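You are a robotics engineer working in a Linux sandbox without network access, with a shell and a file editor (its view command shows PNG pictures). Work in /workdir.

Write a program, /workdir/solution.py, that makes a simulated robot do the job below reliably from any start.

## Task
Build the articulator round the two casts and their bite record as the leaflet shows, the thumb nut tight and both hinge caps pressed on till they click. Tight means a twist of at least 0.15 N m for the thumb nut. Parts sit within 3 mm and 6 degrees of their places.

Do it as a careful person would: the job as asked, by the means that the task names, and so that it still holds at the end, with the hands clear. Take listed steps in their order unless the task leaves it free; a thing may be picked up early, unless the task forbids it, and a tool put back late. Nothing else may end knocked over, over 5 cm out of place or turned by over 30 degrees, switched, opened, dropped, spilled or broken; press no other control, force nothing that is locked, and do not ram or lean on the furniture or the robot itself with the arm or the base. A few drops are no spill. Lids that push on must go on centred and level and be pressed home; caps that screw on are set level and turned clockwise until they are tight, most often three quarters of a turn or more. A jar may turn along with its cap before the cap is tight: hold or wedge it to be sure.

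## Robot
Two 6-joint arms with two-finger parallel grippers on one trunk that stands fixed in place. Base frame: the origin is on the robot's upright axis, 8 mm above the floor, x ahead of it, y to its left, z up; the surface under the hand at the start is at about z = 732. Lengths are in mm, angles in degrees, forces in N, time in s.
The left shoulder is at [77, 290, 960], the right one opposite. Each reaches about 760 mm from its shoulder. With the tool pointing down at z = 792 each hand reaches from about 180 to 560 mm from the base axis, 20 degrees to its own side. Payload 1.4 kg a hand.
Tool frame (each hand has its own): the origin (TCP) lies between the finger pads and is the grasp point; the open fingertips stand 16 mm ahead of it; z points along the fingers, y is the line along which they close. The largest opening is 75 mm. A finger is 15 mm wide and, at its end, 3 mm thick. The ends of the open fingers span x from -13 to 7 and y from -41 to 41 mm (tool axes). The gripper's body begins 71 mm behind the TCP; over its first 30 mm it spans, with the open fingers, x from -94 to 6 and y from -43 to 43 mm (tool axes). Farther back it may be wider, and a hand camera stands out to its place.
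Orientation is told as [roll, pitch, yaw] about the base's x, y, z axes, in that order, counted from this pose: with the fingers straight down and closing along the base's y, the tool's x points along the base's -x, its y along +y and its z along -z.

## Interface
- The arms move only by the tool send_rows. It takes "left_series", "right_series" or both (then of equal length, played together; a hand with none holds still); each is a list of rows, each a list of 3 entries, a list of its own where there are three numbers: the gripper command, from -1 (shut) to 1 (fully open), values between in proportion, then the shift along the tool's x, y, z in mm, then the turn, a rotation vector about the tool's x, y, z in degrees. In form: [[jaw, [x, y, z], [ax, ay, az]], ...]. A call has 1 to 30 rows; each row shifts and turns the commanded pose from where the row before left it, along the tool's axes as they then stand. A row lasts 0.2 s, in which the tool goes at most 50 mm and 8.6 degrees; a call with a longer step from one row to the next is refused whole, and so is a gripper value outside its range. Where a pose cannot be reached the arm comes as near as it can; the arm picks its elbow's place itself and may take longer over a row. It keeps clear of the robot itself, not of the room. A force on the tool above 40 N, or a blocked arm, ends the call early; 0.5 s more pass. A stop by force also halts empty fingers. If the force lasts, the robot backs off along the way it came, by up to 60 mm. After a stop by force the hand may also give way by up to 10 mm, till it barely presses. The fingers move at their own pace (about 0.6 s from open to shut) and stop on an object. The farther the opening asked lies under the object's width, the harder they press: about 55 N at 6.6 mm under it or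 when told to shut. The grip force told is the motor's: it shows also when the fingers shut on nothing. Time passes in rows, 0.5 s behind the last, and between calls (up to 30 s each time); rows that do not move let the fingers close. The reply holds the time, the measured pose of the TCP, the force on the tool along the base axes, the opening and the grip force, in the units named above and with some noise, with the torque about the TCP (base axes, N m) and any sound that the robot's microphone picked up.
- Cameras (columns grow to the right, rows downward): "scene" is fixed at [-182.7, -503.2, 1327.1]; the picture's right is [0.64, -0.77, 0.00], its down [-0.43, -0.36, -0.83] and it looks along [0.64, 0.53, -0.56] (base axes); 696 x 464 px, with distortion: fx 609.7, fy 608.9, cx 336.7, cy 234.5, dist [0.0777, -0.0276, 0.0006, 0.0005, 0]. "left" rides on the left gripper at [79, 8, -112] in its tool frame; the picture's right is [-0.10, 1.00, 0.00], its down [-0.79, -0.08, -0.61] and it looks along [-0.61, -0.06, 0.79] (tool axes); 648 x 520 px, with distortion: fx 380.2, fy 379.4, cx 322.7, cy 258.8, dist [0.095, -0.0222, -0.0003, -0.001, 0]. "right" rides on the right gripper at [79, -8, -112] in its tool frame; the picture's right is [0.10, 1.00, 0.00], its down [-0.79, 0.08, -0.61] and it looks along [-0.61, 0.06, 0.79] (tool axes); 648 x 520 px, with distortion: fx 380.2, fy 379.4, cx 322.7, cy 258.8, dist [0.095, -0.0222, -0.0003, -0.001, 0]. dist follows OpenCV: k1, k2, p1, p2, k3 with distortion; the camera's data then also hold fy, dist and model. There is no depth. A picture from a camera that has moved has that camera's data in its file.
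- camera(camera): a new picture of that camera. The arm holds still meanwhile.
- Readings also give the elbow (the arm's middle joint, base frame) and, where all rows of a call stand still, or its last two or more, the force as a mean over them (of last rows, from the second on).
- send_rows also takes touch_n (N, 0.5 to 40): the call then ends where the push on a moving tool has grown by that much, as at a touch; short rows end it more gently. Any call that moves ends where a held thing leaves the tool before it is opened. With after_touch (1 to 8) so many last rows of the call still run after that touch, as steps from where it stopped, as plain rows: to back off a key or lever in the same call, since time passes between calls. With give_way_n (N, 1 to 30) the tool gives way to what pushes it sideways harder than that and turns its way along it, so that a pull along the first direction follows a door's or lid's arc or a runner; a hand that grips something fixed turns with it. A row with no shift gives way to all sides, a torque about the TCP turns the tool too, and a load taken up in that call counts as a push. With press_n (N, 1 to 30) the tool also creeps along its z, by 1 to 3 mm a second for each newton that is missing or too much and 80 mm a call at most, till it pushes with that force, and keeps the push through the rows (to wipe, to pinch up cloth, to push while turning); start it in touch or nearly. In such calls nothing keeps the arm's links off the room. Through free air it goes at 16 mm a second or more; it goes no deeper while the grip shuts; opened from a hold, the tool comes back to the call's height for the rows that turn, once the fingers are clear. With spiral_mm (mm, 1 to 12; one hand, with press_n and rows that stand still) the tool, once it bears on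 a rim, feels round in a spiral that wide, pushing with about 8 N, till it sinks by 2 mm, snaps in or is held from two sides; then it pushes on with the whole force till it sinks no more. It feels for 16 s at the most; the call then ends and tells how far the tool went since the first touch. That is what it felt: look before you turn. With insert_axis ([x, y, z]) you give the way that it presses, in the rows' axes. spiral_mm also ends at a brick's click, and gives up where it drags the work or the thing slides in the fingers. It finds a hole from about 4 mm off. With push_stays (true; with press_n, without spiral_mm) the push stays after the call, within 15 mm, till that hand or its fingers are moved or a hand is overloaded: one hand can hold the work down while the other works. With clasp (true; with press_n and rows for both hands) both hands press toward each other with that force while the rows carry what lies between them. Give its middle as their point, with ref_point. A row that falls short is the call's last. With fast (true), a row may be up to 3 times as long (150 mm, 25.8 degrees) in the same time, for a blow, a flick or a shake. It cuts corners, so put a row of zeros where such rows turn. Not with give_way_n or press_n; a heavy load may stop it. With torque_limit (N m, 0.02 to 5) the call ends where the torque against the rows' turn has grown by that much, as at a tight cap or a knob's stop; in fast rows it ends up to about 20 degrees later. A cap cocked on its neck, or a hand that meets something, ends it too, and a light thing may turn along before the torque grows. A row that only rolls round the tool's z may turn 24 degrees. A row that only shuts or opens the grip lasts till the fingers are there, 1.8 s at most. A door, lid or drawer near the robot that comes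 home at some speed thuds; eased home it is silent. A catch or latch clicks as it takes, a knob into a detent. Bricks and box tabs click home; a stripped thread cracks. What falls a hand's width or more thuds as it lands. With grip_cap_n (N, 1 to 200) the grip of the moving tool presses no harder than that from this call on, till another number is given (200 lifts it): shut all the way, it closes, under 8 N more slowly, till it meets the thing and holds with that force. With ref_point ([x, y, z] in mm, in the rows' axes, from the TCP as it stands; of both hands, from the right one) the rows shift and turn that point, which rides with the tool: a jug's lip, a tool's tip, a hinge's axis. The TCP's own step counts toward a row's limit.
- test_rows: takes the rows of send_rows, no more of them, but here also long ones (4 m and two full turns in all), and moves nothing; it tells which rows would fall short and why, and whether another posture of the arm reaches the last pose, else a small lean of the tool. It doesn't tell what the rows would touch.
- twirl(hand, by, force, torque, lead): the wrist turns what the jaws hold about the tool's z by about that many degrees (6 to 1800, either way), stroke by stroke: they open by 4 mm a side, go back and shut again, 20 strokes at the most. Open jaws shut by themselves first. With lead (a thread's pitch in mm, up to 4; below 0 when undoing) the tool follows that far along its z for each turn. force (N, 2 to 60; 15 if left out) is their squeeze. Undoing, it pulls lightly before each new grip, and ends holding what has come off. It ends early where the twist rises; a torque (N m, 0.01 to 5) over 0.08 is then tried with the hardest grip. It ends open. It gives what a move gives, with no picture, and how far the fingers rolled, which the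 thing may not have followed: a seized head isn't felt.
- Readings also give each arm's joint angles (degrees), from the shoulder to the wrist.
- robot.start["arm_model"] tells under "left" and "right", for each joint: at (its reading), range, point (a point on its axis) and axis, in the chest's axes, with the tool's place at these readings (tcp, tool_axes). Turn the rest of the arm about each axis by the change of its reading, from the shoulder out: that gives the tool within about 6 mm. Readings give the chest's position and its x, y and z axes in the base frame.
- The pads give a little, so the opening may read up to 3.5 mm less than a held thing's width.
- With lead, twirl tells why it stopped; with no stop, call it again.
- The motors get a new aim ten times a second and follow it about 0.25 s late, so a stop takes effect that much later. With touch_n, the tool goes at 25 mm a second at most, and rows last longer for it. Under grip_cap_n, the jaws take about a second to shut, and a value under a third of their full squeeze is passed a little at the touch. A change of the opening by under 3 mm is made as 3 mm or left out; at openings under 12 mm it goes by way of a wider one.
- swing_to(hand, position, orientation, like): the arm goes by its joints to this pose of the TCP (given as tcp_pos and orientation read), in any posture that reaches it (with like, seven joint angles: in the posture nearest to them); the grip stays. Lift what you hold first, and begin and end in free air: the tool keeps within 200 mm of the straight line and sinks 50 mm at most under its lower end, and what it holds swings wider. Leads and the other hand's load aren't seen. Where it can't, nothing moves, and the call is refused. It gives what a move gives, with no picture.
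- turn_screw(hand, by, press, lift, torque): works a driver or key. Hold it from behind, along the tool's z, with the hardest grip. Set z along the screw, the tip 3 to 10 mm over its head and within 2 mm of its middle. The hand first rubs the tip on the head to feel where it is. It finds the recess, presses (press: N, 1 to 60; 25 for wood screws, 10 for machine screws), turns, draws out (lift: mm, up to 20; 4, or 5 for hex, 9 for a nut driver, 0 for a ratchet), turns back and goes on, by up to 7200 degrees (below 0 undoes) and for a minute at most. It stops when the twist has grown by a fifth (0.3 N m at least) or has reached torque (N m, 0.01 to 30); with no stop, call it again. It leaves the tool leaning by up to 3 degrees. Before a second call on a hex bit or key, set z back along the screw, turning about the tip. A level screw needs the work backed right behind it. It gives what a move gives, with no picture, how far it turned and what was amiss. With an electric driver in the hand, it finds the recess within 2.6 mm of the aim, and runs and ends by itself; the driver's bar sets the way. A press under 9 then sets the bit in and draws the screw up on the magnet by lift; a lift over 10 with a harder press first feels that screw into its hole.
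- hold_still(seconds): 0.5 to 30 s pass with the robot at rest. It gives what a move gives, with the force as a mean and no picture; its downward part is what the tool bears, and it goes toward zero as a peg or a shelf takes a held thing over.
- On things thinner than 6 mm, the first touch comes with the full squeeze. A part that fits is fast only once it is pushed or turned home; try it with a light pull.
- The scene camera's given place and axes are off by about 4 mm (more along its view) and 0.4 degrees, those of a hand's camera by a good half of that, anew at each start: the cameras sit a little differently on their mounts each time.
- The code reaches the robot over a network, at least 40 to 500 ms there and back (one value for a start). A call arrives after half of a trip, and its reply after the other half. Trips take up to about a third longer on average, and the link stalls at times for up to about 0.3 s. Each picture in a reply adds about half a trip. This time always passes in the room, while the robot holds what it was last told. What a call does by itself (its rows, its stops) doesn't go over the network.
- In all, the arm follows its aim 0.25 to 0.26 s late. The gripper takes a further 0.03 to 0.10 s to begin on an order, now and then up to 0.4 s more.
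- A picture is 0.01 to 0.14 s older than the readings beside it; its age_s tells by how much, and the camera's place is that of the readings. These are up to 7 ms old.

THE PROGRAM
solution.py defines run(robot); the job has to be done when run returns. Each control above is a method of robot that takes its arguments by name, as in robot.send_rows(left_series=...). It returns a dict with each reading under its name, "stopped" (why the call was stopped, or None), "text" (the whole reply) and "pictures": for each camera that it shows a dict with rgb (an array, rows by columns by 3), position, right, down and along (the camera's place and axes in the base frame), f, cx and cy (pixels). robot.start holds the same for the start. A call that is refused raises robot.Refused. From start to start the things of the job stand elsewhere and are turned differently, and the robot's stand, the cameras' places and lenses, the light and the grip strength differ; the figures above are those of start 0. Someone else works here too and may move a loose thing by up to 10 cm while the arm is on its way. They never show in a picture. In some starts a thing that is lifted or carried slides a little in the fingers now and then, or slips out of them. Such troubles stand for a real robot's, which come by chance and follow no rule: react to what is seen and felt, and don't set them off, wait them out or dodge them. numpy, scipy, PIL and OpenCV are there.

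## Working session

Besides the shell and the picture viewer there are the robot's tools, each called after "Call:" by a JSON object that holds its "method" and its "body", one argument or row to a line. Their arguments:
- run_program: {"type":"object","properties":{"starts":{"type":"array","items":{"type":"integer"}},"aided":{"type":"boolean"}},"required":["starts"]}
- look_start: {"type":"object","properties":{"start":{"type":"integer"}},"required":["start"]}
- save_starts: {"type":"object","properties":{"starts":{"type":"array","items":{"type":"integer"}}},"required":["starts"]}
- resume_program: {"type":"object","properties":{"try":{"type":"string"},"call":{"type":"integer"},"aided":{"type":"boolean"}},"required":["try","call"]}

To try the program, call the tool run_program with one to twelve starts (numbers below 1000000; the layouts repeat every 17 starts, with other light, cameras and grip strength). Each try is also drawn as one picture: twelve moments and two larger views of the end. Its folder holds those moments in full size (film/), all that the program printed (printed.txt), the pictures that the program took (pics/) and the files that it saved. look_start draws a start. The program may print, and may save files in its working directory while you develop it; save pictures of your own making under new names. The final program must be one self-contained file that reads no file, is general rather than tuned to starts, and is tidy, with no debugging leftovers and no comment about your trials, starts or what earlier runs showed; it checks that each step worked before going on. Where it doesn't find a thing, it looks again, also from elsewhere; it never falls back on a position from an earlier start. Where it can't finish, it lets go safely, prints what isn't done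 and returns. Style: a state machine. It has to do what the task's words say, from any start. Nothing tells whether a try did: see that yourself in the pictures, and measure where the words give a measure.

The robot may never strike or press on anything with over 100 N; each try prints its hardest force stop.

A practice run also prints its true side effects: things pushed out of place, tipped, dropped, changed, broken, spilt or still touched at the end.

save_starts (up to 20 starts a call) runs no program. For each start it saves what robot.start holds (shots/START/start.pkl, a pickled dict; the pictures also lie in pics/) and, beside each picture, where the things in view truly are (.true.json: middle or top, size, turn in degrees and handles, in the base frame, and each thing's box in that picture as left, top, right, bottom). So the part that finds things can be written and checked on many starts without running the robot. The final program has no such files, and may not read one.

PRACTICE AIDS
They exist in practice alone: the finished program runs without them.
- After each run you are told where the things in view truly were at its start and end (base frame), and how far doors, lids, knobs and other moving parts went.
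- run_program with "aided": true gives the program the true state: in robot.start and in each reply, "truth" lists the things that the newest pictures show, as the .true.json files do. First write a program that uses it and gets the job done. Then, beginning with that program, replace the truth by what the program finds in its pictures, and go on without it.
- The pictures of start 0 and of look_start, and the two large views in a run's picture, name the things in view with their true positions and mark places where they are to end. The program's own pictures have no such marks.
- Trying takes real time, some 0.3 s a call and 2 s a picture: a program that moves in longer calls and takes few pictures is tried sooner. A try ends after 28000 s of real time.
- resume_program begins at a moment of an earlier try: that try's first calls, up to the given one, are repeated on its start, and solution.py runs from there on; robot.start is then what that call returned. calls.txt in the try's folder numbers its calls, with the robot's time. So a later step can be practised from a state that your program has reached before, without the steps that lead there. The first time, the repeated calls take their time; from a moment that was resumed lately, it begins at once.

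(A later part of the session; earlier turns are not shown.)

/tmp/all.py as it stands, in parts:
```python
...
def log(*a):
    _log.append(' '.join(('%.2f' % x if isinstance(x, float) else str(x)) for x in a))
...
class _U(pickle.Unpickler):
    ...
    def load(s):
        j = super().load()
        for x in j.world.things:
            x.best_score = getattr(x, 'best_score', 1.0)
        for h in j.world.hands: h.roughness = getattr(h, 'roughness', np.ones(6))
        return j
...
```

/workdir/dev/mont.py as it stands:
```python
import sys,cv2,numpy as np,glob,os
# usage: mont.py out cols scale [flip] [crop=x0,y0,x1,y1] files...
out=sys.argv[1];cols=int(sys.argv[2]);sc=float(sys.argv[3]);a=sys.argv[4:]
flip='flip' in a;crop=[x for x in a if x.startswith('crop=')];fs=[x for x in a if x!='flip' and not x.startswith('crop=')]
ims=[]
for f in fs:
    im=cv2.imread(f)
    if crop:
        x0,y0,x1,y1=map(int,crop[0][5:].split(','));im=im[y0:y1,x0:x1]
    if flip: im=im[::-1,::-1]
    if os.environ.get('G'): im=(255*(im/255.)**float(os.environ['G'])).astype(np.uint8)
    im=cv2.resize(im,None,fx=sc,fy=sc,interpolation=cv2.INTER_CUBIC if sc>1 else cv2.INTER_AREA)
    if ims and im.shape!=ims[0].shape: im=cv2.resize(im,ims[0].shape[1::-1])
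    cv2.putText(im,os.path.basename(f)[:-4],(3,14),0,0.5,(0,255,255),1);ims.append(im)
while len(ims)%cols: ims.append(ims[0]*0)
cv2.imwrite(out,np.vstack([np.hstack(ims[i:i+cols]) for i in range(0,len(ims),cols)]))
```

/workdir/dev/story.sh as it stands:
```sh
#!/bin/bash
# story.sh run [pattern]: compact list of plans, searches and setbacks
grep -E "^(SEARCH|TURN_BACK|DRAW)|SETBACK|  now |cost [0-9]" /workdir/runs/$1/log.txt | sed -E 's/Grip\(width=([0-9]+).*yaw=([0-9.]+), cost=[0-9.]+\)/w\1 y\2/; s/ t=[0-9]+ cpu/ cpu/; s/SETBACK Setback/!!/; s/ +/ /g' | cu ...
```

```bash
cd /workdir; dev/story.sh 043_start55 | cut -c1-3500
```

```text
 incisal table left w30 y0.0 tilt 44 cost 2.1 | !!('slip')|SEARCH incisal table #56 cpu=10| now True [656.84 356.61 747.43] tilt 50| incisal table left w30 y0.0 tilt -90 cost 13.1 stopover| !!('the fingers do not get round it')| incisal table left w30 y0.0 tilt 102 cost 13.6 stopover| incisal table right w30 y0.0 tilt 54 cost 2.9 | !!('the fingers do not get round it')| incisal table right w30 y0.0 tilt 54 cost 5.9 | !!('the fingers do not get round it')| incisal table left w30 y0.0 tilt 78 cost 5.8 stopover| incisal table left w30 y0.0 tilt 44 cost 0.8 | mounting plate left w54 y0.0 tilt 12 cost 0.3 | !!('slip')|SEARCH mounting plate #233 cpu=48| now True [491.91 425.33 746.07] tilt 0| mounting plate left w54 y0.0 tilt 0 cost 0.3 | lower cast left w57 y270 tilt 12 cost 2.2 | bite record left w59 y0.0 tilt 12 cost 1.2 | !!('slip')|SEARCH bite record #328 cpu=64| now True [379. 390.98 742.1 ] tilt 180| bite record left w59 y180.0 tilt -136 cost 21.4 stopover| !!('the fingers closed to 0.3 mm')| bite record left w59 y180.0 tilt -131 cost 15.0 stopover| bite record left w59 y180.0 tilt -131 cost 15.6 stopover| !!('the fingers closed to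 0.3 mm')| bite record left w59 y180.0 tilt -126 cost 21.3 stopover| bite record left w59 y180.0 tilt -131 cost 24.6 stopover| !!('the fingers closed to 0.0 mm')| bite record left w59 y180.0 tilt -126 cost 13.9 stopover| bite record left w59 y180.0 tilt -126 cost 13.8 stopover| !!('the fingers closed to 0.0 mm')| bite record left w59 y180.0 tilt -114 cost 15.5 stopover| bite record left w59 y180.0 tilt -126 cost 16.7 stopover| bite record left w59 y180.0 tilt -126 cost 16.9 stopover| !!('the fingers closed to 0.0 mm')| bite record left w59 y180.0 tilt -126 cost 19.9 stopover| bite record left w59 y180.0 tilt -126 cost 20.1 stopover| bite record left w59 y180.0 tilt -131 cost 20.4 stopover| !!('the fingers closed to 0.5 mm')| bite record left w59 y180.0 tilt -126 cost 19.9 stopover| bite record left w59 y180.0 tilt -126 cost 20.0 stopover| bite record left w59 y180.0 tilt -131 cost 23.4 stopover| !!('the fingers closed to 0.8 mm')| bite record left w59 y180.0 tilt -126 cost 19.8 stopover| bite record left w59 y180.0 tilt -136 cost 25.7 stopover| !!('stopped: stopped in row 6 (left hand): the held thing left the tool; the commanded po| !!('it is not seen in the fingers')|SEARCH bite record #487 cpu=233| now True [603.29 290.35 739.77] tilt 1| touch left cost 2.2 lean 22 [-20. 34.64 0. ]|DRAW bite record #501 cpu=255| now True [589.79 315.2 739.39] tilt 0| bite record left w59 y0.0 tilt 24 cost 1.8 | upper cast left w58 y0.0 tilt 12 cost 0.7 | !!('slip')|SEARCH upper cast #572 cpu=262| now True [318.47 381.8 760.1 ] tilt 137| upper cast left w57 y270 tilt -102 cost 19.9 stopover| upper cast left w57 y270 tilt -46 cost 14.6 stopover| upper cast left w58 y0.0 tilt 12 cost 0.3 | left post right w18 y0.0 tilt 36 cost 6.6 stopover| left post left w18 y0.0 tilt 24 cost 0.9 | right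 post right w18 y0.0 tilt 36 cost 1.8 | !!('slip')|SEARCH right post #872 cpu=372| now True [ 424.94 -278.83 740.56] tilt 91| touch right cost 2.0 lean 10 [-40. 0. 0.]|DRAW right post #893 cpu=415| !!('it is not under the fingers')| touch right cost 2.0 lean 10 [-40. 0. 0.]|DRAW right post #903 cpu=427| !!('it is not under the fingers')|SEARCH right post #908 cpu=428| now True [ 425.97 -279.45 739. ] tilt 92| touch right cost 2.0 lean 10 [-40. 0. 0.]|DRAW right post #930 cpu=464| !!('it is not under the fingers')| touch right cost 2.0 lean 10
```

```bash
cd /workdir && cat src/hh_hunt.py; cat > dev/tr.py <<'E'
"""tr.py run name from to : true pose of a thing when it changes"""
import pickle,sys
run,name,a,b=sys.argv[1:5]
c=pickle.load(open(f'/workdir/runs/{run}/calls.pkl','rb'));first=int(open(f'/workdir/runs/{run}/log.txt').readline().split('#')[1].split()[0]);seen=set()
for i,(w,k,r) in enumerate(c):
    if int(a)<=first+i+1<=int(b):
        for t in r.get('truth',[]):
            s=(*map(int,t['centre']),'y',t.get('yaw'),'t',t.get('tilt'))
            if name in t['name'] and s not in seen: seen.add(s);print('#%d'%(first+i+1),*s,end=' | ')
print()
E
python3 dev/tr.py 043_start55 record 320 560; python3 dev/tr.py 043_start55 'fork post' 860 1000; python3 dev/tr.py 043_start55 'incisal table' 50 220
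```

```text
# ---------------------------------------------------------------------------
# Finding a part that has fallen, and may lie or lean in any way
# ---------------------------------------------------------------------------

QUARTER_TURNS = Rotation.create_group("O").as_matrix()


def along(direction):
    """A rotation that takes z into the direction."""
    x, y, z = direction
    return rot("z", np.degrees(np.arctan2(y, x))) @ rot("y", np.degrees(np.arctan2(np.hypot(x, y), z)))


class Hunt:
    """Patches of colour or straight edges propose poses of the part, and all the sights together judge them."""

    def __init__(self, world, part, sights):
        self.world, self.part, self.shape, self.sights = world, part, part.shape, sights
        self.solids = world.solids(part) + [np.array([[0, 0, 1, -world.bench.placed[2, 3]]])]
        for sight in sights:
            sight.explain(part)

    def find(self):
        guesses = self.by_colour() if self.part.kind.colour else self.by_edges()
        return self.best(self.part.placed, guesses, 16 if self.part.kind.colour else 6)

    def confirm(self, placed):
        """The best of the pose and all those that differ from it by quarter turns."""
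        middle = pose(self.shape.middle)
        return self.best(placed, [placed @ middle @ pose(rotation=turn) @ inverse(middle) for turn in QUARTER_TURNS], 12)

    def best(self, hunch, guesses, most):
        """Judges a hunch and the likeliest guesses, of which no more than most may lie in one place."""
        chosen = [hunch]
        for _, placed in sorted(map(self.slide, guesses), key=lambda slid: -slid[0]):
            if len(chosen) < 32 and sum(norm(apply(placed - other, self.shape.middle)) < 45 for other in chosen[1:]) < most:
                chosen.append(placed)
        evidence, placed = max(map(self.judge, chosen), key=lambda verdict: verdict[0])
        return placed if evidence > 1.5 * self.shape.radius else None

    def in_the_open(self, positions):
        """Over the bench, but not at the leaflet, which is full of straight lines."""
        leaflet = self.world.leaflet
        at_leaflet = (np.abs(apply(inverse(leaflet.placed), positions)[..., :2]) < [104, 222]).all(-1)
        return self.world.on_bench(positions) & ~(leaflet.found & at_leaflet)

    def by_colour(self):
        return [self.world.bench.placed @ rest for sight in self.sights
                for rest in sight.proposals(self.part, self.part.kind.stances, range(0, 121, 15))[:20]]

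    def by_edges(self):
        lengthwise = along(np.eye(3)[np.argmax(self.shape.box[1] - self.shape.box[0])]).T
        rolls = np.arange(0, min(self.part.kind.period, 180), 22.5)
        return [pose((a + b) / 2, along(way) @ rot("z", roll) @ lengthwise) @ pose(-self.shape.middle)
                for a, b in self.lines() for way in (a - b, b - a) for roll in rolls]

    def lines(self):
        """The ends of the straight edges in space that the sights agree on best."""
        strokes, lines = {sight: sight.strokes() for sight in self.sights}, np.zeros((0, 2, 3))
        for one, other in itertools.permutations(self.sights, 2):
            normals = np.cross(strokes[other][:, 0], strokes[other][:, 1])
            depths = normals @ (other.eye - one.eye)[:3, 3] / (strokes[one] @ normals.T + 1e-12)
            ends = one.eye[:3, 3] + depths.transpose(2, 0, 1)[..., None] * strokes[one]
            lines = np.vstack([lines, ends.reshape(-1, 2, 3)])
        lengths = norm(lines[:, 0] - lines[:, 1])
        lines = lines[(lengths > 30) & (lengths < 2 * self.shape.radius) & self.in_the_open(lines.mean(1))]
        clear = outside(self.solids, np.linspace(lines[:, 0], lines[:, 1], 6)).min(0)
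        lines = lines[(clear > -4) & (clear < 45)]
        points = np.linspace(lines[:, 0], lines[:, 1], 14)[1:-1]
        scores = sum(sight.support(points) for sight in self.sights) * norm(lines[:, 0] - lines[:, 1]) ** 0.3
        for _ in range(min(30, len(lines))):
            a, b = line = lines[np.argmax(scores)]
            yield line
            alike = np.abs(unit(lines[:, 0] - lines[:, 1]) @ unit(a - b)) > 0.998
            scores[alike & (norm(lines.mean(1) - line.mean(0)) < 14)] = -np.inf

    def slide(self, placed):
        """The shift of a pose that suits all the sights best: its score, and the pose."""
        shifts = np.mgrid[-20:21:2, -20:21:2, -20:21:2].reshape(3, -1).T
        middle, total = apply(placed, self.shape.middle), np.zeros(len(shifts))
        for sight in self.sights:
            view, back = sight.view, inverse(sight.eye)
            outline = Outline(view, self.shape, back @ placed, sight.screens(self.part, back @ placed), None)
            if outline.contour.sum() >= 10:
                pixels = view.project(apply(back, middle + np.eye(4, 3)))
                scores = slide_scores(view, outline, 60, self.part.kind.colour).astype(np.float32)
                total += outline.seen * (view.sample(30 + shifts[None] @ (pixels[:3] - pixels[3]) / 2, scores)[0] - 0.3)
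        return total.max(), shifted(placed, shifts[np.argmax(total)])

    def judge(self, placed):
        """Fits a pose to all the sights; gives how strongly they speak for it, and the pose."""
        part, belief = self.part, Belief()
        node = Node(belief, None, placed, part.possible(about_middle(self.shape, placed, TUMBLED)))
        eyes = {sight: Node(belief, None, sight.eye, CAMERA_ERROR) for sight in self.sights}
        merits = {sight: sight.fit_near(part, inverse(sight.eye) @ placed, 4 * MODEL_ERROR).evidence for sight in eyes}
        for sight in sorted(eyes, key=merits.get, reverse=True):
            fit = sight.fit_near(part, *belief.expect(eyes[sight], node))
            if fit.seen > 0.25 and fit.score > 0.4:
                belief.learn(eyes[sight], node, fit.at, fit.information, fit.pull, 25 * MODEL_ERROR)
        fits = [sight.fit_near(part, inverse(sight.eye) @ node.placed, 9 * MODEL_ERROR) for sight in eyes]
        witnesses = sum(fit.seen for sight, fit in zip(eyes, fits) if fit.score > 0.55 and sight.coloured(part, fit))
        clear = outside(self.solids, apply(node.placed, self.shape.skin))
        possible = clear.min() < 25 and np.quantile(clear, 0.25) > -5 and self.in_the_open(apply(node.placed, self.shape.middle))
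        return (witnesses > 1.1 and possible) * sum(fit.evidence for fit in fits), node.placed
#320 337 382 743 y -79.0 t 0 | #322 337 382 743 y -80.0 t 0 | #323 337 382 768 y -80.0 t 0 | #325 372 389 743 y -110.0 t 0 | #355 410 376 743 y -124.0 t 0 | #372 444 353 743 y -126.0 t 0 | #387 477 328 743 y -112.0 t 0 | #404 497 316 743 y -109.0 t 0 | #424 517 314 743 y -108.0 t 0 | #442 556 303 743 y -108.0 t 0 | #460 594 291 743 y -93.0 t 0 | #476 597 290 743 y -94.0 t 0 | #513 585 313 743 y -95.0 t 0 | #527 585 314 743 y -95.0 t 0 | #528 584 314 769 y -95.0 t 0 | #530 586 314 851 y -95.0 t 0 | #531 457 102 848 y -91.0 t 0 | #532 455 104 818 y -91.0 t 0 | #534 459 102 810 y -91.0 t 1 | #536 457 103 805 y -91.0 t 0 | #537 458 102 807 y -91.0 t 0 | #538 459 102 811 y -91.0 t 1 | #539 459 101 811 y -91.0 t 1 | #542 459 104 807 y -90.0 t 1 | #543 457 104 802 y -90.0 t 1 | #544 458 104 802 y -90.0 t 1 | #549 459 102 807 y -90.0 t 1 | #551 457 103 808 y -90.0 t 1 | #553 458 103 802 y -91.0 t 0 | 
#860 518 158 803 y -91.0 t 0 | #860 563 -258 805 y -79.0 t 0 | #865 563 -258 805 y -80.0 t 0 | #866 559 -258 850 y -80.0 t 1 | #868 519 -261 861 y -80.0 t 2 | #869 421 -280 749 y -43.0 t 90 | 
#50 659 383 749 y 149.0 t 0 | #51 656 382 765 y 149.0 t 1 | #53 651 359 751 y 58.0 t 50 | #54 651 359 751 y 57.0 t 50 | #95 652 360 751 y 58.0 t 50 | #96 654 360 785 y 58.0 t 50 | #98 593 351 856 y 58.0 t 50 | #99 275 53 849 y 61.0 t 89 | #100 315 8 765 y 62.0 t 88 | #102 317 7 753 y 62.0 t 88 | #104 319 5 757 y 63.0 t 87 | #105 318 6 755 y 63.0 t 87 | #109 317 7 753 y 62.0 t 87 | #112 316 3 752 y 61.0 t 90 | #163 317 3 752 y 61.0 t 90 | #164 317 3 776 y 60.0 t 90 | #166 319 0 827 y 61.0 t 89 | #167 316 3 829 y 63.0 t 50 | #168 316 3 767 y 63.0 t 50 | #170 317 1 754 y 63.0 t 50 | #172 318 2 754 y 64.0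 t 50 | #173 317 3 751 y 63.0 t 50 | #174 317 3 751 y 64.0 t 50 | #195 318 4 751 y 64.0 t 50 | #196 317 5 774 y 64.0 t 51 | #198 317 5 828 y 64.0 t 50 | #199 385 101 827 y 110.0 t 1 | #200 386 103 781 y 110.0 t 1 | #202 389 102 770 y 111.0 t 2 | #203 388 104 767 y 111.0 t 1 | #205 389 104 767 y 111.0 t 1 | #206 388 104 765 y 111.0 t 1 | #207 389 104 765 y 111.0 t 2 | #208 388 105 761 y 111.0 t 1 | #209 389 104 759 y 111.0 t 1 | #212 389 104 759 y 111.0 t 0 | 
```

```bash
cd /workdir && dev/story.sh 043_start60 | tr '|' '\n' | grep -n -A12 "SEARCH thumb" | cut -c1-100; n=$(grep -m1 "^SEARCH thumb" runs/043_start60/log.txt | sed -E 's/.*#([0-9]+).*/\1/'); python3 dev/tr.py 043_start60 nut $((n-6)) $((n+60)); grep -E "^(INSERT|RELEASE|TURN_BACK|REACH_NUT) thumb" runs/043_start60/log.txt
```

```text
21:SEARCH thumb nut #454 cpu=96
22- now True [401.24 -85.58 750.77] tilt 88
23- thumb nut left w24 y0.0 tilt -41 cost 3.8 
24- !!('it does not go in')
25-TURN_BACK thumb nut #658 cpu=129
26- thumb nut left w24 y0.0 tilt -36 cost 3.5 
27-      2  !!('it does not go in')
28-TURN_BACK thumb nut #993 cpu=160
29-      2  thumb nut right w24 y0.0 tilt 36 cost 1.8 
30- left cap left w27 y0.0 tilt 36 cost 1.0 
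31- touch left cost 0.0 lean 10 [0. 0. 0.]
32- right cap right w27 y0.0 tilt 24 cost 0.6 
33- !!('slip')
#448 518 -80 763 y -22.0 t 1 | #450 455 -89 835 y -19.0 t 0 | #451 410 -87 752 y 43.0 t 90 | #483 411 -87 752 y 42.0 t 90 | #484 407 -83 767 y 41.0 t 91 | #486 407 -83 905 y 41.0 t 91 | #487 418 86 897 y -74.0 t 171 | #488 419 85 887 y -74.0 t 171 | #490 418 88 873 y -74.0 t 170 | #492 419 88 874 y -74.0 t 174 | #493 420 89 873 y -74.0 t 174 | #495 420 89 873 y -75.0 t 173 | #503 419 89 873 y -75.0 t 173 | #509 417 90 873 y -74.0 t 169 | #510 418 88 874 y -74.0 t 169 | #511 418 88 873 y -74.0 t 169 | 
INSERT thumb nut #489 t=1024 cpu=114
TURN_BACK thumb nut #658 t=1310 cpu=129
INSERT thumb nut #662 t=1321 cpu=129
RELEASE thumb nut #680 t=1351 cpu=130
INSERT thumb nut #699 t=1386 cpu=133
INSERT thumb nut #855 t=1651 cpu=147
TURN_BACK thumb nut #993 t=1884 cpu=160
INSERT thumb nut #997 t=1893 cpu=161
RELEASE thumb nut #1016 t=1926 cpu=163
INSERT thumb nut #1037 t=1977 cpu=173
RELEASE thumb nut #1060 t=2017 cpu=185
REACH_NUT thumb nut #1063 t=2023 cpu=187
```

```bash
cd /workdir && python3 dev/tr.py 043_start60 nut 676 704; python3 dev/tr.py 043_start60 nut 1014 1064; awk '/^INSERT thumb nut #489/,/^RECOVER/' runs/043_start60/log.txt | grep -E "look|to target" | head -14 | cut -c1-140; python3 dev/mont.py /tmp/m.png 4 0.9 crop=280,280,720,720 runs/043_start60/v0{483,488,503}.jpg runs/043_start60/v1036.jpg
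```

```text
#676 412 -85 752 y 50.0 t 85 | #681 413 -86 752 y 44.0 t 90 | #693 414 -86 752 y 43.0 t 90 | #694 412 -84 773 y 42.0 t 91 | #696 409 -84 904 y 42.0 t 91 | #697 418 79 896 y -74.0 t 173 | #698 420 80 887 y -75.0 t 173 | #700 421 83 874 y -75.0 t 173 | #701 421 86 873 y -75.0 t 175 | 
#1014 412 10 747 y -76.0 t 177 | #1031 412 10 747 y -77.0 t 180 | #1032 409 7 765 y -77.0 t 179 | #1034 365 -34 823 y -77.0 t 179 | #1035 376 44 885 y -76.0 t 179 | #1036 416 87 887 y -76.0 t 179 | #1038 415 86 875 y -76.0 t 179 | #1039 416 87 876 y -76.0 t 179 | #1041 417 87 870 y -76.0 t 179 | #1042 417 88 868 y -76.0 t 179 | #1043 417 88 866 y -77.0 t 180 | #1057 418 89 867 y -77.0 t 180 | #1059 418 89 866 y -77.0 t 180 | 
  look #491 p118 l 0.7s ffra 91/29, ucas 92/57, lpos 80/62, rpos 65/64, aarm 81/76, tnut 92/83
      to target [-0.06 -1.53 15.79 -4.6   2.51 -0.32]
  look #494 p119 l 0.6s ffra 94/20, ucas 91/56, lpos 84/65, rpos 75/69, aarm 81/75, tnut 91/86
      to target [ 1.69 -0.42 15.36  1.25 -1.16  0.22]
  look #508 p120 l 1.0s ffra 94/20, ucas 91/56, lpos 80/65, rpos 71/67, aarm 79/74, tnut 85/90
      to target [ 1.82  0.82 14.87  3.01 -1.22  0.08]
  look #515 p121 l 0.7s ffra 90/24, ucas 94/56, lpos 84/62, rpos 68/64, aarm 85/75, tnut 87/86
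      to target [ 0.41 -0.77 15.25 -1.19  0.23  0.04]
  look #529 p122 l 0.7s ffra 92/24, ucas 91/57, lpos 83/63, rpos 66/65, aarm 84/76, tnut 88/90
      to target [ 0.85  0.13 14.62  0.59 -0.15 -0.39]
  look #543 p123 l 0.8s ffra 95/22, ucas 92/56, lpos 82/64, rpos 70/66, aarm 84/75, tnut 92/86
      to target [ 1.23  0.65 14.54  0.66 -0.85  0.15]
  look #554 p124 l 0.8s ffra 95/22, ucas 91/58, lpos 81/64, rpos 66/66, aarm 87/73, tnut 99/88
      to target [-0.45 -0.8  15.31 -4.22  1.56  0.25][ WARN:0@0.010] global loadsave.cpp:275 findDecoder imread_('runs/043_start60/v0483.jpg'): can't open/read file: check file path/integrity
Traceback (most recent call last):
  File "/workdir/dev/mont.py", line 9, in <module>
    x0,y0,x1,y1=map(int,crop[0][5:].split(','));im=im[y0:y1,x0:x1]
                                                   ~~^^^^^^^^^^^^^
TypeError: 'NoneType' object is not subscriptable
```

View /tmp/m.png

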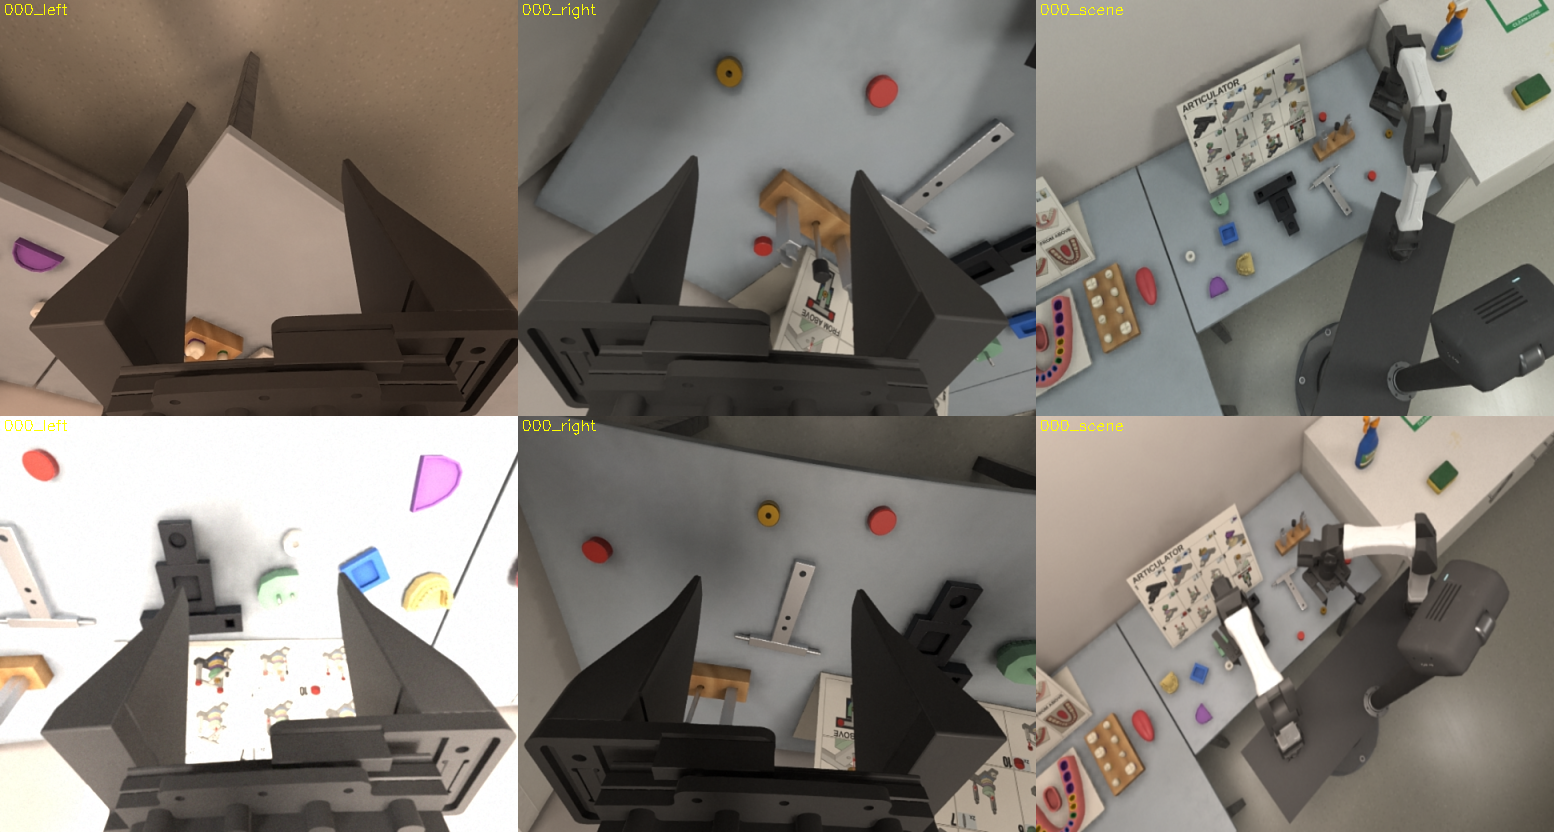

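```bash
cd /workdir && awk '/^SEARCH right post #872/,/^SEARCH right post #908/' runs/043_start55/log.txt | grep -E "^[A-Z]|look|surprise r|now" | cut -c1-130; ls runs/043_start55/v08[89]* runs/043_start55/v090* | xargs -n1 basename | tr '\n' ' '
```

```text
SEARCH right post #872 t=1976 cpu=372
  look #875 p199 r 0.6s ffra 81/32, llea 89/42, ssta 98/97, lcas 99/25, aarm 70/76, tnut 93/100, lcap 99/100, rcap 99/100, ipin 97
  look #877 p200 r 1.0s ffra 64/49, llea 72/60, ssta 97/97, itab 92/70, lcas 98/79, brec 96/45, ucas 61/49, aarm 64/100, tnut 94/1
  look #880 p201 l 0.2s ssta 89/97, aarm 92/65, tnut 84/84, lcap 99/100, rcap 99/100, ipin 97/85
  look #882 p202 l 0.5s llea 93/21, ssta 99/97, aarm 76/48, tnut 92/100, lcap 99/100, rcap 99/59, ipin 98/85
  look #884 p203 l 0.1s ssta 97/64, lcap 99/100, rcap 99/59, ipin 96/85
  look #886 p204 l 0.2s ssta 99/91, tnut 89/36, lcap 99/100, ipin 86/42
  look #890 p205 r 0.2s ssta 98/92, tnut 91/84, lcap 99/100, rcap 99/100
  look #893 p206 r 0.7s ssta 98/87, mpla 98/27, lcas 95/40, brec 93/22, ucas 50/36, lpos 84/38, aarm 75/88, tnut 99/21, lcap 88/10
    now True [ 424.94 -278.83  740.56] tilt 91
CHOOSE right post #893 t=2042 cpu=402
LOOK_AHEAD right post #893 t=2042 cpu=402
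PLAN right post #893 t=2042 cpu=403
MAKE_ROOM right post #893 t=2042 cpu=403
DRAW right post #893 t=2042 cpu=415
  look #898 p207 r 0.8s ssta 78/60, !rpos 37/95, tnut 94/100, lcap 86/100
RECOVER right post #898 t=2075 cpu=416
LOOK_AGAIN right post #899 t=2078 cpu=416
  look #903 p208 r 0.6s ssta 98/92, rpos 64/100, tnut 91/84, lcap 99/100, rcap 99/100
      surprise right post [-0.26  0.26  0.91 -0.35  3.24 -2.51]
CHOOSE right post #903 t=2084 cpu=416
LOOK_AHEAD right post #903 t=2084 cpu=416
PLAN right post #903 t=2084 cpu=417
MAKE_ROOM right post #903 t=2084 cpu=417
DRAW right post #903 t=2084 cpu=427
  look #907 p209 r 0.6s ssta 93/63, !rpos 17/96, tnut 93/100, lcap 86/100, !rcap 0/27
RECOVER right post #907 t=2103 cpu=428
LOOK_AGAIN right post #908 t=2106 cpu=428
CHOOSE right post #908 t=2106 cpu=428
SEARCH right post #908 t=2106 cpu=428
v0880.jpg v0882.jpg v0884.jpg v0886.jpg v0890.jpg v0893.jpg v0898.jpg v0903.jpg v0907.jpg 
```

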